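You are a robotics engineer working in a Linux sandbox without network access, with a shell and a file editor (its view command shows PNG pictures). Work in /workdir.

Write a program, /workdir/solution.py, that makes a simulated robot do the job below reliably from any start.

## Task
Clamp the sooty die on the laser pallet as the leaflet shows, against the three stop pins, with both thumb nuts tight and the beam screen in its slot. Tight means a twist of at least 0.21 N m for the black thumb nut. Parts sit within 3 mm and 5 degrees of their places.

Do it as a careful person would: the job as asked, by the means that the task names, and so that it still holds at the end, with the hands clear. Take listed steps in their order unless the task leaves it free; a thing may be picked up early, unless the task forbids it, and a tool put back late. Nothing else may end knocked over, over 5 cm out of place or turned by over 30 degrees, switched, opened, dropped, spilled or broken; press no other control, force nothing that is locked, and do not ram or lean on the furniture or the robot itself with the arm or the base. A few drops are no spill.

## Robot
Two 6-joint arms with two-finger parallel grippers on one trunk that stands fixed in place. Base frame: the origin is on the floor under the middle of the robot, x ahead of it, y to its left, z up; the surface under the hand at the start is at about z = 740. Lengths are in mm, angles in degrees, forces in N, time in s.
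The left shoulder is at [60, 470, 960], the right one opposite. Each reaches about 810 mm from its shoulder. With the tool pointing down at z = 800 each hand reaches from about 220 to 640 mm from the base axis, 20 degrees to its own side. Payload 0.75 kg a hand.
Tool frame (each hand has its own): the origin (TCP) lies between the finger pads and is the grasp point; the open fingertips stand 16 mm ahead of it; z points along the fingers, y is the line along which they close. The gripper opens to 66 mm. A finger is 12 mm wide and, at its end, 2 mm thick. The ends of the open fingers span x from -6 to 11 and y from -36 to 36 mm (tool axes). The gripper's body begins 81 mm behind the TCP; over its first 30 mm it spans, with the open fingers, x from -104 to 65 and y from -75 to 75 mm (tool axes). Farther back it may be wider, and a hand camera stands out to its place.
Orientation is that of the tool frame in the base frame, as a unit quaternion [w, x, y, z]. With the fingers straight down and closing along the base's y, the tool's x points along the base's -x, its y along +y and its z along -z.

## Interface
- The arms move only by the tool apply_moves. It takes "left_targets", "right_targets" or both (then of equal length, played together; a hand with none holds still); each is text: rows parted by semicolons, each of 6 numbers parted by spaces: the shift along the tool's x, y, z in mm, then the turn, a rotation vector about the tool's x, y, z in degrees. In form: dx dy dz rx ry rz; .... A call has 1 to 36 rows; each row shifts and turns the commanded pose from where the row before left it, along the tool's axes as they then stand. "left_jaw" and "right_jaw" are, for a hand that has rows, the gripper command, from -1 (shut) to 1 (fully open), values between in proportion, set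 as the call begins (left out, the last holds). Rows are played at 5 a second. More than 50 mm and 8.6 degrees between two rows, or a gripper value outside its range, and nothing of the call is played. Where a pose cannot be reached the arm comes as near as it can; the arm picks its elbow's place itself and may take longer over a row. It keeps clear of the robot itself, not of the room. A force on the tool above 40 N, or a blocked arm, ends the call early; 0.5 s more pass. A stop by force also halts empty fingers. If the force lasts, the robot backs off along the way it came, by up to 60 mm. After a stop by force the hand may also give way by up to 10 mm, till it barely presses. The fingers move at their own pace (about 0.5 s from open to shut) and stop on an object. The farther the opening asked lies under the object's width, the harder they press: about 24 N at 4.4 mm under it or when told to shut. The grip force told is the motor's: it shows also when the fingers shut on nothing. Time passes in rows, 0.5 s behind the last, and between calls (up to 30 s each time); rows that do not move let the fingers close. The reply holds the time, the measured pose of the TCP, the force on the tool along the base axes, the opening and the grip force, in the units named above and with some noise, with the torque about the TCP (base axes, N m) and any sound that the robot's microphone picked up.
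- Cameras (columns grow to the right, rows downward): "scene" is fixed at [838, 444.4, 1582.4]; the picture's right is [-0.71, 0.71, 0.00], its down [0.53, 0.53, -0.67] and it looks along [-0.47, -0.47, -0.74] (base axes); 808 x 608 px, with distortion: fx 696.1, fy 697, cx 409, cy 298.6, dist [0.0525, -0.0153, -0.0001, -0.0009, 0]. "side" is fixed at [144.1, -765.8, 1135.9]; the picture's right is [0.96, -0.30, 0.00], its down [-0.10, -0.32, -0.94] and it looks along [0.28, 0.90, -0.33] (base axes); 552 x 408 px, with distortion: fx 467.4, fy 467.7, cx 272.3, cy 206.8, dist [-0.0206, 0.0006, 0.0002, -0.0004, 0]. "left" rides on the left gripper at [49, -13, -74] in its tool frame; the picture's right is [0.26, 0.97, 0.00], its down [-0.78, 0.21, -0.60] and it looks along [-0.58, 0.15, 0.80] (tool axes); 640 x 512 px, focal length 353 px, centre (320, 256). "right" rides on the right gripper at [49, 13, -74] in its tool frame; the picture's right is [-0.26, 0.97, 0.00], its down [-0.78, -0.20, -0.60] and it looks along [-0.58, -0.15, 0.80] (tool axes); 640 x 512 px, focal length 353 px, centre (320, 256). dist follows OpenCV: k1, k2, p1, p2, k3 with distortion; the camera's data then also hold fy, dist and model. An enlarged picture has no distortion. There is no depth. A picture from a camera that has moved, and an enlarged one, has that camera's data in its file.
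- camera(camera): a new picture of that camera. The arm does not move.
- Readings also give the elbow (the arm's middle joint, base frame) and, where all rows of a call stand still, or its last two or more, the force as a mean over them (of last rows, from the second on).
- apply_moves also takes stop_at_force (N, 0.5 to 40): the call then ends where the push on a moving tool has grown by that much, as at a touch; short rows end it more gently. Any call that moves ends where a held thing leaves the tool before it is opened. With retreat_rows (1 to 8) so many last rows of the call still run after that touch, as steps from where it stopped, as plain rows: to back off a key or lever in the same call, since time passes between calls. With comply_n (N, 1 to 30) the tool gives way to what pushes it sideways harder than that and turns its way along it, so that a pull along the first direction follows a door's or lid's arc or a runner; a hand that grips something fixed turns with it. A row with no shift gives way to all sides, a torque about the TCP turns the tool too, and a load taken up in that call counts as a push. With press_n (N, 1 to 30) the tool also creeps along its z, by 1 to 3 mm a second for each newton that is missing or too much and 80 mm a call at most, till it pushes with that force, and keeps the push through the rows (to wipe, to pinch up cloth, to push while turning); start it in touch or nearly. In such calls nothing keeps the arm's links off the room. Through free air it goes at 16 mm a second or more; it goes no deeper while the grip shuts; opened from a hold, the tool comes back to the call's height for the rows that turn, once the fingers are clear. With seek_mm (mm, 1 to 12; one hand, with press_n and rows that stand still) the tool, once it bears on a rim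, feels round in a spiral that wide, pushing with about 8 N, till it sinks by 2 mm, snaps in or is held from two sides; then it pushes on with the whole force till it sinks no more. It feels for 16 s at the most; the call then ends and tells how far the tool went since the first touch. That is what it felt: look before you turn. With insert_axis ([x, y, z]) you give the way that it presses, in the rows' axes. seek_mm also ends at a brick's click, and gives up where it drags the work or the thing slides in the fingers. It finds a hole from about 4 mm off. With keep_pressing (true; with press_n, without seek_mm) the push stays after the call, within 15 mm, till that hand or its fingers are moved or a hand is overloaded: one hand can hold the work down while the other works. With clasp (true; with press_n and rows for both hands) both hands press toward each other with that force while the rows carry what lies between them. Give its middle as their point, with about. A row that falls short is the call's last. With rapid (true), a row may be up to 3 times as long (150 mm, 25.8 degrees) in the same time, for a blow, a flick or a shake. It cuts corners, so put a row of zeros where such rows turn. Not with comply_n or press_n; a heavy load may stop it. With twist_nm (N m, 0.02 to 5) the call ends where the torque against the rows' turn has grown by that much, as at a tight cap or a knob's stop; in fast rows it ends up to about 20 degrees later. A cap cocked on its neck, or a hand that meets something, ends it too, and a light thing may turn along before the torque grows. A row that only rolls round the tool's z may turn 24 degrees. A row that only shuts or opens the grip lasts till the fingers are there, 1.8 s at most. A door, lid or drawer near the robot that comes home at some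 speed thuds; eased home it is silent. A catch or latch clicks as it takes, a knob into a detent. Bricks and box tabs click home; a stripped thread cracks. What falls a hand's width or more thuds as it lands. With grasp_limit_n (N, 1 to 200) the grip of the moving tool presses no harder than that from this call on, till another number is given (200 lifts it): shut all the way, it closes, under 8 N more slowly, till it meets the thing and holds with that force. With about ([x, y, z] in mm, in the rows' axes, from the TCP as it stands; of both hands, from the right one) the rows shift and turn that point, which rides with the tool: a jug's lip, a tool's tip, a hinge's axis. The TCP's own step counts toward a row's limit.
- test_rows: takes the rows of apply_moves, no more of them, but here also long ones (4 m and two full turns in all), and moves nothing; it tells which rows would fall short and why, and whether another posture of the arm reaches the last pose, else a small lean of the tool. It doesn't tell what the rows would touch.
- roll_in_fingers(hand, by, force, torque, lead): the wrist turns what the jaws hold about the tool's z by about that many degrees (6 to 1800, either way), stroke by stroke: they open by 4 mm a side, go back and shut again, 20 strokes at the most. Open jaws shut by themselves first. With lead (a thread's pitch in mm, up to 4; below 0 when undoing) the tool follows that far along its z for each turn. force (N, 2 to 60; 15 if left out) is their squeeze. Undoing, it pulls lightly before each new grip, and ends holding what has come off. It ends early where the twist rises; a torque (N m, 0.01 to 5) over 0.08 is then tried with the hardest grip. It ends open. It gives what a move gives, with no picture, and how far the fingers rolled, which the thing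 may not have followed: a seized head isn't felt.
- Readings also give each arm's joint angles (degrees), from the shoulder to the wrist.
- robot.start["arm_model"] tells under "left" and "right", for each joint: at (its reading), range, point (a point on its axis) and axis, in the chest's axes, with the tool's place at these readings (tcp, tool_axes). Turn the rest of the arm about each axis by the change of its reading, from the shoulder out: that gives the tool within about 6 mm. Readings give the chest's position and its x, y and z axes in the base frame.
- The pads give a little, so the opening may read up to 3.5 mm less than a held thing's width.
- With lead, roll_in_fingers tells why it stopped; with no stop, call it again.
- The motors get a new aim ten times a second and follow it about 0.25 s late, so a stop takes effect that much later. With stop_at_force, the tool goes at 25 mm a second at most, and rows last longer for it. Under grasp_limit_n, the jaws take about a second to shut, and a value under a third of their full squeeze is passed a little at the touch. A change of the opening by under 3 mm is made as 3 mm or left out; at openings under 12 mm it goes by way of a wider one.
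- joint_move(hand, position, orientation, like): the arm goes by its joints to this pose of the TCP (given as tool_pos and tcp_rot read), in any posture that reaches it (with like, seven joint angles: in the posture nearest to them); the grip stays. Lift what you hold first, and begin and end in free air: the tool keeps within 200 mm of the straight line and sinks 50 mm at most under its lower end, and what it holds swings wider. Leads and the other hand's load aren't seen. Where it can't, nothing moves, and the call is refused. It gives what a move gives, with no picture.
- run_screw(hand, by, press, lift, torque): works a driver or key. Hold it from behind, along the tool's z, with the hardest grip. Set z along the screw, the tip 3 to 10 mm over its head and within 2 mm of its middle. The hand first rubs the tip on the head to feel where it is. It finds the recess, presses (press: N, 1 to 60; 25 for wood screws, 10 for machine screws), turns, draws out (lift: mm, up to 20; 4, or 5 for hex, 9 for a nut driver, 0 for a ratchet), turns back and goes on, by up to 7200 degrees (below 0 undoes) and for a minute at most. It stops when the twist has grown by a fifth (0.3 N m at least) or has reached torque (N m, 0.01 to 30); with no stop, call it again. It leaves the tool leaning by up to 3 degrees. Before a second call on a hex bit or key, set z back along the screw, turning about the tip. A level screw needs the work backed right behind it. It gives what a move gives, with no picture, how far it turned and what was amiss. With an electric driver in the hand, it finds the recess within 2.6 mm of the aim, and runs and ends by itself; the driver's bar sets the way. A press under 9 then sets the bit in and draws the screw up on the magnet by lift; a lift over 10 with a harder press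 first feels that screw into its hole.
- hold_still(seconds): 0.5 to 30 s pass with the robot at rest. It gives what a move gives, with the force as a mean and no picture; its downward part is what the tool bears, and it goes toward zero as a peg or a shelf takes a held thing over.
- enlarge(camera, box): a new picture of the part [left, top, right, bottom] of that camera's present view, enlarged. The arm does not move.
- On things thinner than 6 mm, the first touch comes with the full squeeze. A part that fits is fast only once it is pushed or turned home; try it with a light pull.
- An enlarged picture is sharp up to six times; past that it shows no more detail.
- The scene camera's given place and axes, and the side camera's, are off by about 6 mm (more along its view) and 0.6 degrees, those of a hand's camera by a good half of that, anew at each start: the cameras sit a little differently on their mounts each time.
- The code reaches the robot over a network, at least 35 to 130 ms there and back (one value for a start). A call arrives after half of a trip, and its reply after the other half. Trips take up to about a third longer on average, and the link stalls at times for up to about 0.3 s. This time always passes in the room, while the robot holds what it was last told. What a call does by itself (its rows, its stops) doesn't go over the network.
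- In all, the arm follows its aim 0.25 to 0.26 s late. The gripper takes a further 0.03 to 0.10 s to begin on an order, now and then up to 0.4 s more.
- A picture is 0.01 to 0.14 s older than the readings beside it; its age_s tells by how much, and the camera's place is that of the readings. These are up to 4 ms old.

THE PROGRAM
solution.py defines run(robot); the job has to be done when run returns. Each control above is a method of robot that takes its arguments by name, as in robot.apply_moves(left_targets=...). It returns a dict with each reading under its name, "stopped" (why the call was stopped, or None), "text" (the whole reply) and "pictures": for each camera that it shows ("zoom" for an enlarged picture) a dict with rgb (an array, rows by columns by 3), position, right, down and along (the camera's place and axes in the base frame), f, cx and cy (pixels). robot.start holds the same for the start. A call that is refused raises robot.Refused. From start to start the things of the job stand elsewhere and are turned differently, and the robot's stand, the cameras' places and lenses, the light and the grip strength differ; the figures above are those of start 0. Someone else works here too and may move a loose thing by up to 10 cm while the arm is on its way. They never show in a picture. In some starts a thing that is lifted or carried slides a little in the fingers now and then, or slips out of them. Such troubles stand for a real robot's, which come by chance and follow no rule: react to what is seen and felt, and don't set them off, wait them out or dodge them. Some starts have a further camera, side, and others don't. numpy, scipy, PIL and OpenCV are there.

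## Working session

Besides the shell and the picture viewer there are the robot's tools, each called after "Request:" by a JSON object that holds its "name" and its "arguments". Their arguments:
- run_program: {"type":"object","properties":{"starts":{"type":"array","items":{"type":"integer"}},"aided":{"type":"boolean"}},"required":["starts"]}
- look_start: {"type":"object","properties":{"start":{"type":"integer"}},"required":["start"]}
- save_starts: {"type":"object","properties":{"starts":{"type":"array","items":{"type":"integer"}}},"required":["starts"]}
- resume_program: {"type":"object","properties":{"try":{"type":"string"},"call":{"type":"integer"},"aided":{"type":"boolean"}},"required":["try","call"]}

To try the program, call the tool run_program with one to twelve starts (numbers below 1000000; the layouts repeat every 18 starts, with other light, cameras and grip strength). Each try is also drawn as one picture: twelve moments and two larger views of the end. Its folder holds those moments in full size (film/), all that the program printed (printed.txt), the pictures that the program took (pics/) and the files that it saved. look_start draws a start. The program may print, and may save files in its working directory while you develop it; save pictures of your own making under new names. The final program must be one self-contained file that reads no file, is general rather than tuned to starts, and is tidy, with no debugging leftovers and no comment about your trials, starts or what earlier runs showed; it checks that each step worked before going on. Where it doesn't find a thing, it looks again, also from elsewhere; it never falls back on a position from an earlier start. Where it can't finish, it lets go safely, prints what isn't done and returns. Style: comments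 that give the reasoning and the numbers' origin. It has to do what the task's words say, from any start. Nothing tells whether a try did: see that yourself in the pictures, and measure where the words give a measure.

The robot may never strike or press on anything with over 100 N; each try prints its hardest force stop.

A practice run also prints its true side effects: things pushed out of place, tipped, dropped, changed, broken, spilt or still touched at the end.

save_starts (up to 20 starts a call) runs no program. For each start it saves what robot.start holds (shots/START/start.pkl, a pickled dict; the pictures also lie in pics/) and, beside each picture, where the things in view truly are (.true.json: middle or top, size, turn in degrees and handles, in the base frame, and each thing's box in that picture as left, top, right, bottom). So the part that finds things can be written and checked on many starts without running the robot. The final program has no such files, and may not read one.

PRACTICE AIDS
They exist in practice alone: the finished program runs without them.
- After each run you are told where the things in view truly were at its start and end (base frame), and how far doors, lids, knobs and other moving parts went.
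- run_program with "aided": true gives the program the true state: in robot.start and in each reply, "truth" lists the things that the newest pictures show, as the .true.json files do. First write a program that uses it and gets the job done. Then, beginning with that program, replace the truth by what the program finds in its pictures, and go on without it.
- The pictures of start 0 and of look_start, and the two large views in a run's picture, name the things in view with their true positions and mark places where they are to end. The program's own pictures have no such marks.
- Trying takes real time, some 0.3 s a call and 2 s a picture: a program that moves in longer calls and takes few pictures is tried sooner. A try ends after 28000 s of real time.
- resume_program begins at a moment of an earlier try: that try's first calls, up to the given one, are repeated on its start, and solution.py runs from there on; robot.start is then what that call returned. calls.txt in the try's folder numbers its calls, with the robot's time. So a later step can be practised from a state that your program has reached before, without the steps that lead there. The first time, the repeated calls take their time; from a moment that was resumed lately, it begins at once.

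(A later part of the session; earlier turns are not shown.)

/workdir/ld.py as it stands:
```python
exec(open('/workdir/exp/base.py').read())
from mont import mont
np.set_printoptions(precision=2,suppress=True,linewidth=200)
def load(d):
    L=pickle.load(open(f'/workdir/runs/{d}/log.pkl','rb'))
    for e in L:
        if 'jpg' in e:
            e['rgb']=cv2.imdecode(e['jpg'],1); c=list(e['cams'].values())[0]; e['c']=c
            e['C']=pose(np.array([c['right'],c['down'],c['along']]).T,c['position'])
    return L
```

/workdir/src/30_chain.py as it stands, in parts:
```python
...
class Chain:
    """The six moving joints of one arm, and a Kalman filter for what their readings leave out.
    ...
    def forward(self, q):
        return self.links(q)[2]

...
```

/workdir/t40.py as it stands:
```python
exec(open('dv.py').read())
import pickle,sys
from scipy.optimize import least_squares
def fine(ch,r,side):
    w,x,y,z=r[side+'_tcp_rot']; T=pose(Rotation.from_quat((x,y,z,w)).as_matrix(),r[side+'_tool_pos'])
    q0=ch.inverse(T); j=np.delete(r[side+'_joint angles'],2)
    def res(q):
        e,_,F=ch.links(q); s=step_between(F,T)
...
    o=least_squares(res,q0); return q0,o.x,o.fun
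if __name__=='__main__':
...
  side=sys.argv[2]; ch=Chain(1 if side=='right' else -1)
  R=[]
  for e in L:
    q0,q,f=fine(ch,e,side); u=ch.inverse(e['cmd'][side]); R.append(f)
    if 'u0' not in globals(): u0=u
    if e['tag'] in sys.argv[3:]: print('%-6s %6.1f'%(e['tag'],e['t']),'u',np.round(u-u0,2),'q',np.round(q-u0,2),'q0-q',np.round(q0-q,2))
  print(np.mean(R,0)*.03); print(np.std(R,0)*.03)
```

```bash
cd /workdir && cat exp/e9.py; cat dv.py; cat t42.py; ls; ls runs* tries* 2>/dev/null | tail -40
```

```text
import pickle
def friction_test(robot):
    arms={h:Arm(robot,h) for h in('left','right')}; log=[]
    q0={'left':np.array([46,40,68,3,68,30.]),'right':np.array([20,40,68,-10,55,-20.])}
    for h,a in arms.items():
        a.follow(list(np.linspace(a.q,q0[h],12)[1:]),learn=False); a.reset_aim()
    def call(tag,ds,**k):
        txt={}
        for h,a in arms.items():
            rows=[]
            for d in ds:
                u=q0[h]+d; rows.append(step_between(a.forward(a.aim),a.forward(u))); a.aim=u
            txt[h+'_targets']=';'.join(' '.join('%.4f'%v for v in r) for r in rows)
        r=robot.apply_moves(**txt,**k); log.append(dict(tag=tag,ds=np.array(ds),q0=q0,**{k:v for k,v in r.items() if k not in('text','pictures','truth')}))
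    E=np.eye(6); K=E[5]*1.6
    call('go',[np.zeros(6)]*2)
    for j,s in((4,.12),(2,.15),(3,.12),(0,.08),(1,.35)):
        for d in list(np.arange(1,9)*s)+list(8*s-np.arange(1,9)*s): call('k%d'%j,[E[j]*d+K,E[j]*d])
    rng=np.random.default_rng(0); amp=np.array([.35,2,.9,.5,.7,.5])
    for i in range(50): d=rng.uniform(-1,1,6)*amp; call('rk',[d+K,d])
    for i in range(50): d=rng.uniform(-1,1,6)*amp; call('r',[d,d])
    for i in range(40): d=rng.uniform(-1,1,6)*amp; call('rkk',[d,d,d+K,d])
    for i in range(25):
        d=rng.uniform(-1,1,6)*amp
        for h,a in arms.items():
            a.aim=q0[h]+d; a.reset_aim()
        log.append(dict(tag='jm',ds=np.array([d]),q0=q0,**{k:v for k,v in a.reply.items() if k not in('text','pictures','truth')}))
    pickle.dump(log,open('log.pkl','wb'))

def die_test(robot):
    job=Job(robot); job.get_ready(); site=job.site; left,a=job.hands
    job.look_for((-100,-130),(DIE,STRAP,SCREEN)); job.look_for((-10,-250),(DIE,STRAP,SCREEN))
    die=[p for p in site.parts if p.kind is DIE][0]
    ch=GRASPS[DIE][:12]; c,P=reach_costs(a,site.heights(a,die),DIE,die.pose,ch); g=c.argmin()
    left.park(); a.pick(die,ch[g],P[g]); a.glide(shift(z=110)@a.tool,12)
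    roll=a.q[5]; home=np.array([66,25,80,0,75,roll])
    def go(q,n=10):
        a.follow(list(np.linspace(a.goal,q,n+1)[1:]),learn=False)
    go(home,16)
    for q1,q2,p in((40,60,180),(45,55,180),(50,50,180),(45,55,150),(55,40,180),(50,50,160),(59,35,180),(55,45,155)):
        q=np.array([66,q1,q2,0,p-q1-q2,roll])
        try:
            go(q,14); note('at',q1,q2,p,a.q-q,a.force)
            for k in range(1,5):
                go(q-np.array([0,k,0,0,0,0]),2); note('  up',k,a.q-q,a.force,'aim',a.aim[1]-q[1])
            a.play([a.aim]*8); note('  wait',a.q-q,a.force)
        except Trouble as t: note('TROUBLE',t)
        try:
            g_=a.q.copy(); g_[4]=min(g_[4]+50,118); a.goal=a.q; go(g_); g_=g_-np.array([0,12,0,0,0,0]); go(g_,12); note('back',a.q-g_); go(home,14)
        except Trouble as t: note('TROUBLE2',t); break
    a.check_hold(); note('hold',step_between(np.eye(4),a.hold))

def run(robot):
    P=[t for t in robot.start['truth'] if t['name']=='laser pallet'][0]['centre']
    D=[t for t in robot.start['truth'] if t['name']=='stop pin'][0]['centre']
    if tuple(D[:2]) in((491,292),(412,391)) and not globals().get('DIE_ONLY'):
        friction_test(robot)
        if D[0]==491: return
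        return
    die_test(robot)
exec(open('/workdir/ld.py').read())
import glob,os
_rowf=row
for f in sorted(glob.glob('/workdir/src/*.py')): exec(open(f).read())
from scipy.spatial import cKDTree
exec(open('/workdir/dv2.py').read())
import sys
exec(open('t40.py').read().split("if __name__")[0])
for s in (0,5):
  L=pickle.load(open('runs/015_start%d/log.pkl'%s,'rb'))
  for side in('left','right'):
    ch=Chain(1 if side=='right' else -1)
    Q=np.array([fine(ch,e,side)[1]-e['q0'][side] for e in L]); U=np.array([e['ds'][-1] for e in L]); tags=np.array([e['tag'] for e in L])
    np.savez('fr_%d_%s.npz'%(s,side),Q=Q,U=U,tags=tags,q0=L[0]['q0'][side],t=[e['t'] for e in L])
    if s==5 and side=='left':
        for k in range(81): print(tags[k],U[k],Q[k])
all_truth.txt
cal.pkl
cal2.pkl
dv.py
dv2.py
exp
fr_0_left.npz
fr_0_right.npz
fr_5_left.npz
fr_5_right.npz
ld.py
mk.sh
mont.py
pics
plot.py
runs
shots
solution.py
src
stair_left.npz
stair_right.npz
start0
t1.py
t10.py
t11.py
t12.py
t13.py
t14.py
t15.py
t16.py
t17.py
t18.py
t19.py
t2.py
t20.py
t21.py
t22.py
t23.py
t24.py
t25.py
t26.py
t27.py
t28.py
t3.py
t30.py
t31.py
t32.py
t33.py
t34.py
t4.py
t40.py
t41.py
t42.py
t5.py
t6.py
t7.py
t8.py
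t9.py
views.pkl
002_start10
003_start0
004_start0
004_start13
004_start5
005_start0
005_start11
005_start12
005_start13
005_start7
005_start8
006_start0
006_start5
007_start5
008_start0
008_start3
009_start0
010_start3
011_start0
012_start0
013_start11
013_start12
013_start13
013_start15
013_start16
013_start17
013_start18
013_start2
013_start23
013_start4
013_start7
013_start8
014_start0
014_start5
015_start0
015_start10
015_start13
015_start2
015_start3
015_start5
```

```bash
cd /workdir && cat > t43.py <<'EOF'
exec(open('dv.py').read())
from scipy.optimize import least_squares
def model(U,band,bias,x0):
    out=[];x=x0
    for u in U:
        x=np.clip(x,u+bias-band,u+bias+band); out.append(x)
    return np.array(out)
for s in (0,5):
  for side in('left','right'):
    D=np.load('fr_%d_%s.npz'%(s,side)); Q,U,tags,q0=D['Q'],D['U'],D['tags'],D['q0']
    ch=Chain(1 if side=='right' else -1)
    print(s,side)
    for tag in('rk','r','rkk','jm'):
        idx=np.where(tags==tag)[0]
        pred=np.zeros((len(idx),6)); B=[];BI=[]
        for j in range(6):
            # one-step prediction
            best=None
            for b0 in (0.05,0.3,0.8):
                f=lambda p: np.clip(Q[idx-1,j],U[idx,j]+p[1]-abs(p[0]),U[idx,j]+p[1]+abs(p[0]))-Q[idx,j]
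                r=least_squares(f,[b0,np.mean(Q[idx,j]-U[idx,j])])
                if best is None or r.cost<best.cost: best=r
            pred[:,j]=Q[idx,j]+best.fun; B.append(abs(best.x[0])); BI.append(best.x[1])
        res=pred-Q[idx]
        cart=np.array([ch.forward(q0+a)[:3,3]+20*ch.forward(q0+a)[:3,2]-ch.forward(q0+b)[:3,3]-20*ch.forward(q0+b)[:3,2] for a,b in zip(pred,Q[idx])])
        print('  %-4s'%tag,'band',np.array(B),'bias',np.array(BI),'res',res.std(0),'cart',cart.std(0), 'dt',np.median(np.diff(D['t'][idx])).round(2))
EOF
python t43.py
```

```text
0 left
  rk   band [0.12 1.11 0.37 0.09 0.11 0.02] bias [-0.01  1.66  0.31 -0.    0.02  0.25] res [0.05 0.07 0.15 0.1  0.15 0.18] cart [0.56 0.58 0.71] dt 1.0
  r    band [0.12 1.22 0.36 0.11 0.17 0.19] bias [-0.04  1.63  0.37  0.02 -0.02 -0.1 ] res [0.04 0.07 0.19 0.11 0.17 0.13] cart [0.67 0.61 1.05] dt 1.0
  rkk  band [0.09 1.11 0.15 0.1  0.07 0.  ] bias [-0.05  1.59  0.39  0.07  0.01  0.19] res [0.04 0.08 0.15 0.07 0.12 0.16] cart [0.44 0.46 0.72] dt 1.4
  jm   band [0.12 1.19 0.4  0.08 0.18 0.15] bias [-0.03  1.53  0.45  0.03 -0.05 -0.02] res [0.04 0.04 0.11 0.12 0.13 0.12] cart [0.42 0.56 0.62] dt 1.6
0 right
  rk   band [0.1  1.16 0.31 0.06 0.13 0.  ] bias [0.   1.64 0.24 0.08 0.16 0.16] res [0.04 0.05 0.14 0.14 0.15 0.2 ] cart [0.56 0.36 0.79] dt 1.0
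  r    band [0.12 1.14 0.31 0.13 0.09 0.1 ] bias [-0.01  1.53  0.29  0.1   0.13 -0.15] res [0.06 0.06 0.15 0.15 0.21 0.15] cart [0.54 0.5  0.79] dt 1.0
  rkk  band [0.08 1.1  0.17 0.   0.01 0.  ] bias [-0.02  1.57  0.38  0.12  0.08  0.09] res [0.04 0.06 0.15 0.09 0.14 0.15] cart [0.65 0.43 0.86] dt 1.4
  jm   band [0.15 1.21 0.35 0.15 0.12 0.14] bias [ 0.05  1.59  0.4   0.03  0.04 -0.01] res [0.04 0.06 0.12 0.18 0.12 0.13] cart [0.61 0.51 0.88] dt 1.6
5 left
  rk   band [0.13 1.11 0.38 0.08 0.05 0.  ] bias [-0.01  1.6   0.26 -0.04  0.04  0.27] res [0.05 0.1  0.22 0.08 0.17 0.16] cart [0.74 0.63 0.93] dt 1.0
  r    band [0.15 1.16 0.43 0.1  0.22 0.11] bias [ 0.02  1.66  0.16 -0.03  0.16  0.04] res [0.06 0.11 0.25 0.1  0.24 0.14] cart [0.66 0.72 1.18] dt 1.0
  rkk  band [0.13 1.05 0.16 0.05 0.07 0.02] bias [-0.03  1.6   0.29 -0.02  0.06  0.18] res [0.05 0.12 0.2  0.06 0.17 0.14] cart [0.67 0.73 0.87] dt 1.4
  jm   band [0.15 1.16 0.27 0.11 0.06 0.15] bias [ 0.02  1.53  0.32 -0.01  0.04  0.04] res [0.05 0.08 0.13 0.11 0.12 0.13] cart [0.52 0.5  0.79] dt 1.6
5 right
  rk   band [0.12 1.29 0.35 0.06 0.14 0.02] bias [-0.02  1.66  0.3   0.08  0.13  0.18] res [0.06 0.09 0.24 0.1  0.21 0.15] cart [0.81 0.63 1.21] dt 1.0
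  r    band [0.12 1.29 0.42 0.11 0.14 0.12] bias [-0.02  1.5   0.37  0.1   0.11 -0.04] res [0.06 0.08 0.16 0.14 0.19 0.18] cart [0.68 0.64 0.83] dt 1.0
  rkk  band [0.1  1.19 0.21 0.   0.03 0.  ] bias [-0.03  1.58  0.43  0.11  0.07  0.14] res [0.04 0.08 0.17 0.11 0.16 0.17] cart [0.59 0.51 0.92] dt 1.4
  jm   band [0.13 1.28 0.74 0.15 0.1  0.09] bias [-0.02  1.62  0.32  0.1   0.18  0.03] res [0.03 0.06 0.13 0.1  0.19 0.13] cart [0.73 0.46 0.86] dt 1.6
```

```bash
cd /workdir && grep -l "seek_mm" exp/* t*.py runs/*/calls.txt 2>/dev/null; grep -l "press_n" exp/* runs/*/calls.txt 2>/dev/null; ls exp; awk '/MOVE.*bar/{f=1} f' runs/014_start5/notes.txt | grep -v snap | cut -c1-170 | head -150
```

```text
base.py
common.py
e1.py
e2.py
e3.py
e4.py
e5.py
e5b.py
e6.py
e6b.py
e7.py
e7b.py
e8.py
e9.py
  567   67 MOVE left rest bar 1.95 the rest bar at (0, 24) on the pallet [ 98.2  254.74 -21.62] [  11.79   45.31   78.01    8.47   63.01 -115.16] [ 49.09  39.59  83.19 -1
  582   68 calibrate left 0.86 1137 [-0.04 -0.22  1.15 -0.14 -0.19 -0.01] [0.67 0.66 0.51 0.14 0.15 0.11]
  584   68 measure rest bar 0.88 181 [-0.87  1.58 -0.52 -0.05 -1.43 -0.35] [ 96.41 254.93 -22.14]
  586   69 settle left [-1.05 -0.25 -1.72] 0.34 [-0.05 -0.23  0.04  0.   -0.15 -0.08]
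  590   69 measure rest bar 0.91 188 [-0.29 -0.06 -0.75 -0.04 -0.88 -0.05] [ 96.29 254.66 -22.37]
  590   69 settle left [ 0.62 -2.02 -2.04] 0.28 [-0.22 -0.22 -0.01 -0.04  0.54 -0.19]
  591   69 settle left [ 0.95 -0.04  0.91] 0.15 [-0.01 -0.06  0.34  0.1  -0.28  0.03]
  592   69 shut 11.30 [ 4.36 -0.86 -0.35]
  608   69 calibrate left 0.75 267 [ 0.12 -0.14  0.35 -0.29 -0.23 -0.13] [0.57 0.56 0.44 0.11 0.11 0.11]
  609   70 measure rest bar 0.94 106 [-1.45  0.65  1.67  0.86  1.   -0.04] [-1.02 24.46 24.71]
  612   70 settle left [-0.92 -0.38 -0.53] 0.22 [-0.12  0.01 -0.14  0.08  0.13  0.03]
  614   70 settle left [-0.19  0.03 -0.41] 0.17 [-0.01  0.03 -0.16  0.    0.21 -0.17]
  615   70 down 6.00 [ 0.63 -1.38  8.08] [-2.9  2.9  1.1]
  616   70 down 4.00 [ 0.78 -0.63  6.04] [-1.8  2.2  3.3]
  618   70 down 2.00 [ 1.19 -1.08  5.81] [ 0.9 -0.4  8.4]
  621   70 down 0.00 [ 1.29 -1.08  5.81] [-4.3  5.6  9. ]
  625   70 calibrate left 0.71 259 [-0.33 -0.6   0.45  0.05 -0.2  -0.14] [0.2  0.22 0.21 0.09 0.1  0.07]
  627   70 measure rest bar 0.91 113 [ 0.06 -0.04  0.02 -0.32 -0.2  -0.27] [ 1.37 25.56 27.93]
  629   70 settle left [-0.65  0.35 -0.47] 0.30 [ 0.01  0.03 -0.15 -0.1   0.06 -0.23]
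  631   70 settle left [ 0.63 -0.9   0.61] 0.27 [ 0.06  0.02  0.09 -0.19  0.13  0.23]
  634   70 settle left [-1.67  2.21 -0.78] 0.48 [-0.02  0.09 -0.3   0.1  -0.28 -0.12]
  636   70 settle left [ 0.62 -1.17  0.65] 0.36 [-0.05  0.06 -0.02  0.09  0.3  -0.17]
  637   70 settle left [-0.24  0.32  0.51] 0.20 [-0.06  0.02  0.07  0.15 -0.26 -0.17]
  639   70 down 6.00 [-0.45 -0.04  6.21] [ 1.5 -1.5  2.4]
  640   70 down 4.00 [ 0.05 -1.14  5.41] [-5.8  7.   0. ]
  643   70 down 2.00 [-0.15 -1.24  4.91] [-0.6 -1.9  5.5]
  644   70 down 0.00 [-0.23 -1.18  3.74] [-1.8 -0.9  5.9]
  647   70 down -2.00 [-0.98 -1.79  1.82] [-6.1  4.5  6.8]
  649   70 down -4.00 [-0.88 -1.89  1.82] [-6.4  5.4  9.7]
  654   70 calibrate left 0.76 263 [ 0.57  0.28 -0.17 -0.11 -0.08 -0.02] [0.17 0.19 0.18 0.08 0.09 0.06]
  656   71 measure rest bar 0.94 106 [ 0.07  0.11  1.69  0.27 -4.55  0.43] [ 2.39 22.49 27.27]
  663   71 calibrate left 0.77 278 [ 0.1  -0.12  0.16 -0.17 -0.2  -0.04] [0.29 0.3  0.29 0.09 0.1  0.08]
  665   72 measure rest bar 0.92 104 [ 0.05 -0.   -0.17  0.02  0.09 -0.  ] [ 2.02 22.54 27.49]
  668   72 settle left [ 0.04 -1.26  0.69] 0.34 [-0.03  0.08 -0.01 -0.17  0.2   0.24]
  670   72 settle left [0.12 0.54 0.82] 0.30 [-0.05  0.12 -0.07  0.28 -0.08 -0.01]
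  672   72 settle left [-0.32 -1.08  0.74] 0.19 [-0.04  0.04  0.1  -0.19 -0.04  0.02]
  674   72 settle left [ 0.06 -0.21  0.46] 0.18 [-0.05  0.1  -0.12  0.12  0.16 -0.17]
  676   72 down 6.00 [ 0.71 -1.    6.09] [-4.7  5.7  0.2]
  677   72 down 4.00 [ 0.91 -0.8   5.59] [ 0.7 -1.8  6. ]
  679   72 down 2.00 [ 0.44 -0.66  4.12] [ 1.  -1.6  4.8]
  681   72 down 0.00 [ 0.7  -1.01  3.96] [-4.   4.8  4. ]
  683   72 down -2.00 [ 0.85 -1.26  2.12] [-8.1  6.9  5.4]
  685   72 down -4.00 [ 1.17 -1.44  2.01] [ 1.2 -1.7 15.1]
  689   72 calibrate left 0.73 262 [ 0.24 -0.01  0.05 -0.13 -0.13 -0.04] [0.14 0.16 0.16 0.08 0.09 0.05]
  691   72 measure rest bar 0.88 99 [ 0.23  0.05  1.86  0.54 -5.01  0.07] [ 1.52 22.75 28.66]
  709   73 calibrate left 0.94 383 [ 0.19 -0.33  0.05 -0.   -0.23 -0.01] [0.5  0.52 0.43 0.12 0.12 0.11]
  711   73 measure rest bar 0.86 108 [-0.16  0.14  0.38 -0.37  0.33  0.44] [-1.67 21.48 27.87]
  714   73 settle left [ 0.04 -1.21  1.1 ] 0.43 [-0.14  0.24 -0.22  0.11  0.36 -0.03]
  716   73 settle left [-1.09  0.01  0.73] 0.24 [-0.09  0.08 -0.01  0.02 -0.25  0.06]
  718   73 settle left [ 0.19 -1.35  0.92] 0.31 [-0.1   0.12 -0.02  0.02  0.21 -0.18]
  720   73 settle left [-1.14  0.38  0.21] 0.16 [-0.09  0.16 -0.27  0.1   0.01 -0.21]
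  722   73 settle left [0.23 0.85 1.72] 0.33 [ 0.07  0.09  0.17  0.03 -0.44  0.33]
  724   73 settle left [-0.52  1.69 -1.19] 0.17 [ 0.05  0.13 -0.51  0.11  0.28 -0.08]
  727   73 down 6.00 [0.29 0.26 7.02] [-5.8  6.7  4.2]
  728   73 down 4.00 [1.7  0.92 5.36] [ 2.2 -0.6  2.8]
  731   73 down 2.00 [1.64 0.59 2.69] [-5.2  8.5  3.1]
  733   73 down 0.00 [1.75 0.73 2.48] [ 2.2 -1.8 10.7]
  735   73 down -2.00 [1.86 0.66 2.4 ] [ 1.6  0.4 14.4]
  737   73 down -4.00 [2.28 0.72 2.21] [ 0.7  0.9 15.2]
  739   73 TROUBLE the rest bar at (0, 24) on the pallet does not go in
  740   74 MOVE left rest bar 3.20 the rest bar at (0, 24) on the pallet [ 0.85 24.92 28.42] [  44.45   45.97   65.94   -1.74   71.76 -132.66] [  44.58   48.04   66.67   
  746   74 calibrate left 0.92 374 [ 0.22 -0.04 -0.01  0.03 -0.19  0.  ] [0.16 0.19 0.16 0.08 0.11 0.06]
  747   74 measure rest bar 0.91 115 [ 0.16 -0.04 -0.31 -1.01  0.17 -0.58] [-2.19 23.7  26.01]
  750   74 settle left [ 1.23 -0.12 -1.68] 0.20 [ 0.14 -0.24  0.12 -0.16  0.25  0.2 ]
  752   74 settle left [-0.87 -0.04  0.11] 0.14 [-0.04  0.04 -0.06 -0.09 -0.09 -0.01]
  753   74 settle left [-0.41 -0.48  0.21] 0.09 [-0.04  0.05 -0.06 -0.08  0.05 -0.01]
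  755   74 settle left [ 0.12 -0.64  2.51] 0.14 [-0.01  0.02  0.47 -0.09 -0.61  0.03]
  757   74 settle left [-0.52 -0.51  1.01] 0.15 [-0.04  0.14 -0.06 -0.09 -0.03 -0.13]
  758   74 settle left [0.26 0.81 0.74] 0.53 [-0.03  0.17 -0.17  0.28  0.05  0.32]
  762   74 down 6.00 [-0.12  0.19  6.59] [-6.8  5.4  3.3]
  763   74 down 4.00 [ 0.39 -0.05  6.27] [-1.3  2.   4.4]
  765   74 down 2.00 [ 1.   -0.14  5.87] [-4.5  7.6  3.4]
  767   74 down 0.00 [2.   0.1  1.75] [1.  1.7 6.5]
  769   74 down -2.00 [2.05 0.08 1.63] [ 1.6  0.4 11.8]
  771   74 down -4.00 [ 2.16 -0.07  1.65] [-0.1  0.3 13.4]
  776   75 calibrate left 0.92 369 [ 0.23  0.14 -0.19  0.06 -0.15  0.01] [0.18 0.19 0.17 0.07 0.1  0.06]
  778   75 measure rest bar 0.82 103 [-0.08 -0.12  0.5  -0.    0.36  0.28] [-1.21 24.71 27.11]
  780   75 settle left [ 0.29  0.06 -0.58] 0.25 [-0.02  0.09 -0.29  0.11  0.42 -0.  ]
  782   75 down 6.00 [0.64 0.1  6.62] [-5.6  5.9  1.6]
  784   75 down 4.00 [0.71 0.26 5.61] [ 2.6 -0.7  5.4]
  786   75 down 2.00 [1.21 0.07 4.31] [-6.9  8.3  5. ]
  788   75 down 0.00 [1.43 0.02 2.92] [2.5 0.  5.3]
  789   75 down -2.00 [1.62 0.03 2.59] [-2.1  4.6  7.4]
  791   75 down -4.00 [ 1.78 -0.17  2.51] [-5.1  6.3 10.2]
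  797   75 calibrate left 0.92 370 [ 0.19 -0.11  0.14 -0.03 -0.14 -0.03] [0.17 0.19 0.17 0.07 0.1  0.05]
  799   76 measure rest bar 0.79 118 [ 0.39  0.01  1.82  0.25 -5.3   0.52] [-2.1  23.79 27.39]
  806   76 calibrate left 0.92 367 [ 0.12 -0.12 -0.06  0.02 -0.14  0.03] [0.31 0.32 0.3  0.09 0.1  0.08]
  807   76 measure rest bar 0.92 128 [-0.08 -0.02 -0.44 -0.67 -2.99 -0.91] [-3.08 24.11 25.05]
  810   76 settle left [ 0.6  -1.71  1.16] 0.64 [-0.05  0.18 -0.11 -0.08  0.47  0.34]
  813   76 settle left [-0.83  1.3  -1.08] 0.51 [ 0.03 -0.16  0.09  0.   -0.41 -0.15]
  815   76 settle left [0.63 0.07 1.35] 0.12 [ 0.1   0.09  0.13 -0.15 -0.17  0.23]
  817   77 settle left [-0.17  0.77  0.15] 0.11 [ 0.09  0.16 -0.28 -0.13  0.16  0.17]
  819   77 settle left [-0.63  1.38  0.32] 0.56 [ 0.05 -0.04  0.16 -0.01 -0.6  -0.22]
  821   77 settle left [ 0.53 -0.33  0.55] 0.12 [ 0.06 -0.03  0.19 -0.14 -0.11  0.18]
  824   77 down 6.00 [ 1.18 -0.8   7.15] [0.3 1.2 4.8]
  826   77 down 4.00 [ 1.41 -1.15  6.46] [ 0.9 -1.2  7.8]
  828   77 down 2.00 [ 1.51 -1.25  6.46] [-4.   4.1  8.6]
  830   77 down 0.00 [ 2.23 -2.03  6.26] [-0.7  1.7 10.1]
  834   77 calibrate left 0.95 359 [-0.07  0.08  0.03  0.08 -0.19  0.05] [0.27 0.27 0.26 0.08 0.1  0.07]
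  836   77 measure rest bar 0.87 121 [ 0.17 -0.06  0.78  0.13  0.63  0.  ] [-2.08 23.65 25.49]
  839   77 settle left [-0.53 -0.3  -1.16] 0.13 [-0.09 -0.17  0.07  0.07 -0.03 -0.18]
  841   77 settle left [ 0.4  -1.01  0.96] 0.30 [-0.04  0.12 -0.03  0.01  0.21 -0.11]
  845   77 settle left [-1.06 -0.05  0.18] 0.16 [-0.04  0.08 -0.11 -0.13 -0.07 -0.04]
  847   77 settle left [ 1.36 -0.17  0.39] 0.46 [-0.04  0.03 -0.    0.38  0.24 -0.07]
  849   77 settle left [-0.08 -0.62  0.19] 0.24 [ 0.02  0.05 -0.06 -0.2   0.16  0.05]
  851   77 settle left [-0.85 -0.05  0.28] 0.16 [-0.02  0.06 -0.05 -0.13 -0.11 -0.01]
  855   77 down 6.00 [ 0.55 -0.61  6.89] [-2.4  1.3  2.7]
  857   77 down 4.00 [ 0.59 -0.57  6.79] [-6.7  6.3  4. ]
  859   77 down 2.00 [ 1.   -0.77  5.29] [-1.7  1.5  5.6]
  861   77 down 0.00 [ 1.51 -0.68  3.58] [ 0.2 -0.3  5.3]
  863   77 down -2.00 [ 1.61 -0.77  2.58] [-7.8  8.4  6.6]
  865   77 down -4.00 [ 1.85 -0.77  2.46] [-2.2  3.2 10.9]
  871   77 calibrate left 0.95 357 [ 0.19 -0.08 -0.01  0.05 -0.12  0.02] [0.14 0.17 0.15 0.07 0.09 0.05]
  872   78 measure rest bar 0.86 127 [ 0.41 -0.06  2.01 -0.49 -4.58  0.62] [-2.78 24.81 26.96]
  873   78 TROUBLE the rest bar has slid in the fingers
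  876   81 MOVE left rest bar 8.94 the rest bar at (-124, -10) on the pallet [-2.78 24.81 26.96] [  46.38   41.62   75.49   -6.68   60.57 -127.8 ] [56.28 41.64 83.99  7.5
  898   81 calibrate left 0.99 227 [-0.89  0.42  1.18 -0.18 -0.37 -0.1 ] [0.53 0.54 0.46 0.11 0.12 0.11]
  900   82 measure rest bar 0.85 98 [ 0.38  0.07 -1.41  1.16 -1.01  0.12] [-122.93   -7.57    2.09]
  904   82 settle left [ 0.87  0.22 -1.46] 0.14 [ 0.03 -0.19  0.05  0.16  0.18 -0.08]
  907   82 down 1.00 [0.99 0.21 1.56] [ 0.2  0.7 -0.5]
  909   82 down -1.00 [ 0.89 -0.36  1.58] [-1.8  3.   7.4]
  911   82 down -3.00 [ 0.91 -0.34  1.58] [-2.2  5.2  7.8]
  913   82 down -5.00 [ 1.01 -0.66  1.48] [-4.3  6.2  9.7]
  926   82 calibrate left 0.96 813 [ 0.52 -0.19  0.42  0.07 -0.17 -0.06] [0.27 0.31 0.31 0.11 0.1  0.08]
  928   83 measure rest bar 0.64 152 [ 0.99 -0.27  0.69 -0.91  4.09 -0.24] [-123.01  -10.27   -8.93]
  928   83 PLACED rest bar None [ 0.99 -0.27  0.69 -0.91  4.09 -0.24]
  928   83 MOVE left rest bar 2.03 the rest bar at (0, 24) on the pallet [-123.01  -10.27   -8.  ] [61.94 35.09 94.43 -7.83 49.22 69.12] [ 49.06  39.58  83.1  -11.04  53.
  935   84 calibrate left 0.90 726 [-0.09 -0.12  1.01 -0.03 -0.18 -0.05] [0.51 0.52 0.41 0.11 0.11 0.1 ]
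  937   84 measure rest bar 0.84 173 [ 0.42 -0.1  -1.07 -0.01 -1.24 -0.19] [-122.67  -10.39   -9.09]
  940   84 settle left [-1.62 -0.88  0.56] 0.18 [-0.23  0.11 -0.08  0.02  0.05 -0.1 ]
  941   84 settle left [-0.85  0.98 -1.17] 0.33 [-0.01 -0.09 -0.09 -0.1  -0.11  0.18]
  946   85 measure rest bar 0.87 188 [ 0.38  0.22  0.05 -0.29  1.28 -0.13] [-122.29  -10.17   -9.57]
  946   85 settle left [ 1.65  0.1  -1.86] 0.23 [ 0.16 -0.33  0.18  0.1   0.15  0.28]
  948   85 settle left [-0.36  0.78  2.1 ] 0.22 [-0.02  0.41 -0.29  0.07 -0.07 -0.25]
  950   85 settle left [ 0.34  0.94 -0.9 ] 0.26 [ 0.09 -0.04 -0.15  0.02  0.15  0.31]
  952   85 settle left [ 0.33  0.93 -0.72] 0.27 [ 0.07 -0.09 -0.    0.05 -0.1  -0.17]
  954   85 shut 11.30 [-1.2   2.39 -0.13]
  966   85 calibrate left 0.76 284 [ 0.77  0.19 -0.28 -0.18 -0.07 -0.09] [0.39 0.41 0.37 0.1  0.1  0.1 ]
  968   85 measure rest bar 0.93 114 [-0.76  0.76  1.08  0.45  0.76  0.15] [-0.43 25.19 27.86]
  972   85 settle left [ 0.9  -1.43  0.48] 0.18 [-0.03 -0.17  0.43 -0.03 -0.16 -0.12]
  974   85 settle left [ 0.58 -1.04  0.07] 0.21 [-0.05 -0.17  0.32  0.04 -0.13  0.15]
  976   86 settle left [ 0.4  -0.82 -0.12] 0.28 [-0.03 -0.11  0.17 -0.    0.02 -0.28]
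  979   86 settle left [-0.92  0.72 -0.99] 0.23 [-0.   -0.03 -0.13 -0.07 -0.04  0.11]
  981   86 settle left [-0.14 -0.39 -0.93] 0.22 [ 0.01 -0.09 -0.03 -0.12  0.19  0.25]
  983   86 down 6.00 [ 0.53 -1.03  7.22] [ 0.3 -1.6  0.9]
  985   86 down 4.00 [-0.99 -0.32  4.19] [ 0.8 -2.9  1.8]
  987   86 down 2.00 [-1.21 -0.43  3.1 ] [-5.2  4.5  0. ]
  989   86 down 0.00 [-0.73 -0.63  1.35] [-6.3  7.1  1.7]
  991   86 down -2.00 [-0.51 -0.88  1.27] [-3.2  3.2  8.7]
  992   86 down -4.00 [-0.49 -0.91  1.3 ] [-1.4  1.3 10.9]
```

```bash
cd /workdir && sed -n 1,30p t40.py; cat t30.py; cat dv2.py; ls runs/014_start5 | head -80; head -30 runs/014_start5/calls.txt | cut -c1-200
```

```text
exec(open('dv.py').read())
import pickle,sys
from scipy.optimize import least_squares
def fine(ch,r,side):
    w,x,y,z=r[side+'_tcp_rot']; T=pose(Rotation.from_quat((x,y,z,w)).as_matrix(),r[side+'_tool_pos'])
    q0=ch.inverse(T); j=np.delete(r[side+'_joint angles'],2)
    def res(q):
        e,_,F=ch.links(q); s=step_between(F,T)
        return np.r_[(e-r[side+"_elbow"])/0.3,s[:3]/0.03,s[3:]/0.033,(q-j)/0.03]
    o=least_squares(res,q0); return q0,o.x,o.fun
if __name__=='__main__':
  L=pickle.load(open('runs/007_start%s/log.pkl'%sys.argv[1],'rb'))
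  side=sys.argv[2]; ch=Chain(1 if side=='right' else -1)
  R=[]
  for e in L:
    q0,q,f=fine(ch,e,side); u=ch.inverse(e['cmd'][side]); R.append(f)
    if 'u0' not in globals(): u0=u
    if e['tag'] in sys.argv[3:]: print('%-6s %6.1f'%(e['tag'],e['t']),'u',np.round(u-u0,2),'q',np.round(q-u0,2),'q0-q',np.round(q0-q,2))
  print(np.mean(R,0)*.03); print(np.std(R,0)*.03)
exec(open('/workdir/dv.py').read())
import re,time,sys
lay={}
for l in open('all_truth.txt'):
    if l.startswith('START'): s=int(l.split()[1]); lay[s]=[]
    else:
        m=re.match(r'\s+(.*?) \[(.*?)\] (\S+) (\S+)',l)
        if m: lay[s].append((m[1],np.array(eval(m[2]),float),float(m[3]),float(m[4])))
class Rb: pass
def mksite(s):
    rb=Rb(); rb.start={}
    for h,y in (('left',430),('right',-430)): rb.start.update({h+'_tcp_rot':[0,0,1,0],h+'_tool_pos':[290,y,1010],h+'_gripper_width':66,h+'_wrist_force':[0,0,0]})
    site=Site(); site.hands=[Hand(rb,h,site) for h in('left','right')]
    P=[c for n,c,y,t in lay[s] if n=='laser pallet'][0].copy(); P[2]=772
    for h in site.hands: h.base=shift(*-P)
    site.leaflet=[(LEAFLET,shift(130,0,TABLE_TOP))]
    for n,c,y,t in lay[s]:
        if n in KN:
            k=KN[n]
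            R=rot_z(y+90)@(rot_y(t) if 0<t<60 else rot_x(t)) if k is BAR else rot_z(y)@rot_x(t)
            if k is DIE or k is STRAP or k is SCREEN: R=rot_z(y)
            c=c-P
            if t in(0,90,180): c[2]=round((c[2]-k.foot(R)+32)/4)*4-32+k.foot(R)
            site.record(Part(k),pose(R,c))
        if 'leaflet' in n: site.leaflet=[(LEAFLET,pose(rot_z(y+90),np.r_[(c-P)[:2],TABLE_TOP])@shift(-96.5))]
    return site,P
def lean(T): return angle_between(T[:3,2],-UP)
if __name__=='__main__':
  for s in map(int,sys.argv[1:]):
    site,P=mksite(s); t0=time.time(); out=[]
    for seat in SEATS:
        for n in range(5):
            m=next_move(site,seat,0)
            if m is None: out.append('!!NONE '+str(seat)); break
            out.append('%s%s %.0f(%.0f>%.0f)%s'%(m.hand.side[0].upper(),seat.kind.name[-4:].strip(),m.cost,lean(m.start@m.grasp.tool),lean(m.end@m.grasp.tool),'' if m.seat is seat else '@%d,%d'%tuple(m.end[:2,3])))
            p=m.part; p.holder=None
            for h in site.hands: h.part=None
            if m.seat is seat: p.pose=m.end@shift(z=-8*(seat.kind is NUT)); p.seat=seat; break
            p.pose=m.end
            if seat.kind is SCREEN: h=m.hand; p.holder=h; h.part=p; h.hold=inv(m.grasp.tool); h.width=6; h.q=h.joints_for(m.end@m.grasp.tool); h.opening=6
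    print(s,P[:2],'%.0fs'%(time.time()-t0),'; '.join(o for o in out if '@' in o or 'NONE' in o or float(o.split()[1].split('(')[0])>3),flush=True)
def mkview(e):
    p=dict(e['c']); p['rgb']=e['rgb']; return View(p)
def draw(view,items,others=(),k=1,im=None):
    if im is None: im=cv2.resize(view.rgb[:,:,::-1],None,fx=k,fy=k,interpolation=cv2.INTER_CUBIC).copy()
    for sh,T in items:
        pts,n=visible_edges(view,sh,T,others)
        if not len(pts): continue
        px=view.project(pts); o,_=edge_peaks(view,px,n,3); good=np.abs(o).min(1)<1
        for u,g in zip(px,good): cv2.circle(im,tuple(np.rint((u+.5)*k-.5).astype(int).tolist()),1 if k>1 else 0,(0,255,0) if g else (255,0,255),-1)
    return im
def bundle(factory,params,free,obs,iters=3,doubt=(3,3,3,2,2,2),reaches=(4,2,2),prior=1.0,R=3,gate=1.5):
    """obs: list of [views, T, others]; refines params and poses"""
    params=dict(params)
    for it in range(iters):
        sh=factory(**params); shs=[factory(**{**params,k:params[k]+0.02}) for k in free]
        H=np.eye(len(free))/prior**2; g=np.zeros(len(free)); rs=[]
        for o in obs:
            views,T,others=o[:3]; dbt=o[3] if len(o)>3 else doubt
            f=fit_edges(views,sh,T,dbt,others,reaches=reaches); o[1]=T=f.pose; A=[];B=[];r=[]
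            for v in views:
                pts,n=visible_edges(v,sh,T,others)
                if len(pts)<5: continue
                px=v.project(pts); off,st=edge_peaks(v,px,n,R); k=np.abs(off).argmin(1); off=off[np.arange(len(k)),k]; ok=np.abs(off)<gate
                pts,n,px,off=pts[ok],n[ok],px[ok],off[ok]
                if len(pts)<5: continue
                eye=apply(inv(T),v.camera[:3,3]); loc=apply(inv(T),pts); cols=[]
                for s2 in shs:
                    p2,_=s2.outline(eye); dd,j=cKDTree(p2).query(loc); cols.append(((v.project(apply(T,p2[j]))-px)*n).sum(1)/0.02*(dd<0.06))
                A.append(np.einsum('ni,nij->nj',n,pixel_jacobian(v,pts,T))); B.append(np.array(cols).T); r.append(off)
            if not A: continue
            A,B,r=np.vstack(A),np.vstack(B),np.concatenate(r); w=1/np.sqrt(1+(r/(gate/4))**2)/np.sqrt(8)/.5; rs.append(r)
            A,B,r=A*w[:,None],B*w[:,None],r*w; Hi=np.linalg.inv(A.T@A+np.diag(np.array(dbt,float)**-2))
            H+=B.T@B-B.T@A@Hi@A.T@B; g+=B.T@r-B.T@A@Hi@A.T@r
        d=np.linalg.solve(H,g)
        for k,x in zip(free,d): params[k]+=x
        r=np.concatenate(rs)
    print('rms %.3f n %d'%(r.std(),len(r)),{k:round(float(params[k]),2) for k in free})
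    print('sd',np.sqrt(np.diag(np.linalg.inv(H))).round(2))
    return params
MN={'left':pose(rot_vec([-31.06,-24.0,72.35]),[49,-13,-74]),'right':pose(rot_vec([-25.72,-33.28,100.83]),[49,13,-74])}
import json
def pview(path):
    c=json.load(open(path+'.json')); c['rgb']=cv2.imread(path+'.png')[:,:,::-1].copy(); return View(c)
import pickle
KN={'stop pin':PIN,'rest bar':BAR,'heel post':POST,'sooty die':DIE,'strap clamp':STRAP,'black thumb nut':NUT,'beam screen':SCREEN}
def survey(s):
    d=pickle.load(open(f'/workdir/runs/013_start{s}/survey.pkl','rb'))
    for e in d['log']:
        v=View(dict(rgb=cv2.imdecode(e['jpg'],1),f=e['f'],cx=e['centre'][0],cy=e['centre'][1],right=[1,0,0],down=[0,1,0],along=[0,0,1],position=[0,0,0]),e['camera'])
        v.fingers=list(zip(FINGERS.values(),e['fingers'])); e['view']=v
    return d
SS=[2,4,7,8,11,12,13,15,16,17,18,23]
def note(*a): pass
calls.txt
film
film.png
notes.txt
pics
printed.txt
s001_wide.jpg
s002_cand.jpg
s003_cand.jpg
s004_wide.jpg
s005_cand.jpg
s006_cand.jpg
s007_cand.jpg
s008_cand.jpg
s009_wide.jpg
s010_cand.jpg
s011_cand.jpg
s012_wide.jpg
s013_cand.jpg
s014_wide.jpg
s015_cand.jpg
s016_cand.jpg
s017_wide.jpg
s018_cand.jpg
s019_wide.jpg
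s020_cand.jpg
s021_stop_pin.jpg
s022_stop_pin.jpg
s023_stop_pin.jpg
s024_stop_pin.jpg
s025_stop_pin.jpg
s026_stop_pin.jpg
s027_stop_pin.jpg
s028_stop_pin.jpg
s029_stop_pin.jpg
s030_stop_pin.jpg
s031_stop_pin.jpg
s032_stop_pin.jpg
s033_stop_pin.jpg
s034_stop_pin.jpg
s035_stop_pin.jpg
s036_stop_pin.jpg
s037_stop_pin.jpg
s038_rest_bar.jpg
s039_rest_bar.jpg
s040_rest_bar.jpg
s041_rest_bar.jpg
s042_rest_bar.jpg
s043_rest_bar.jpg
s044_rest_bar.jpg
s045_rest_bar.jpg
s046_rest_bar.jpg
s047_rest_bar.jpg
s048_rest_bar.jpg
s049_rest_bar.jpg
s050_rest_bar.jpg
s051_rest_bar.jpg
s052_rest_bar.jpg
s053_rest_bar.jpg
s054_rest_bar.jpg
s055_rest_bar.jpg
s056_rest_bar.jpg
s057_rest_bar.jpg
s058_rest_bar.jpg
s059_rest_bar.jpg
s060_rest_bar.jpg
s061_rest_bar.jpg
s062_rest_bar.jpg
s063_rest_bar.jpg
s064_rest_bar.jpg
s065_rest_bar.jpg
s066_die.jpg
s067_die.jpg
s068_die.jpg
s069_die.jpg
s070_die.jpg
s071_die.jpg
s072_die.jpg
s073_die.jpg
s074_die.jpg
1 3.5 s apply_moves
2 4.3 s joint_move
3 7.9 s apply_moves
4 8.7 s joint_move
5 12.8 s apply_moves
6 14.0 s apply_moves
7 14.1 s enlarge
8 15.7 s apply_moves
9 15.8 s camera
10 22.9 s apply_moves
11 22.9 s camera
12 28.4 s apply_moves
13 28.5 s camera
14 35.7 s apply_moves
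15 35.8 s camera
16 41.4 s apply_moves
17 41.5 s camera
18 45.7 s apply_moves
19 51.0 s apply_moves
20 52.2 s apply_moves
21 52.3 s enlarge
22 53.9 s apply_moves
23 54.0 s camera
24 60.7 s apply_moves
25 60.8 s camera
26 66.2 s apply_moves
27 66.3 s camera
28 74.3 s apply_moves
29 74.4 s camera
30 79.2 s apply_moves
```

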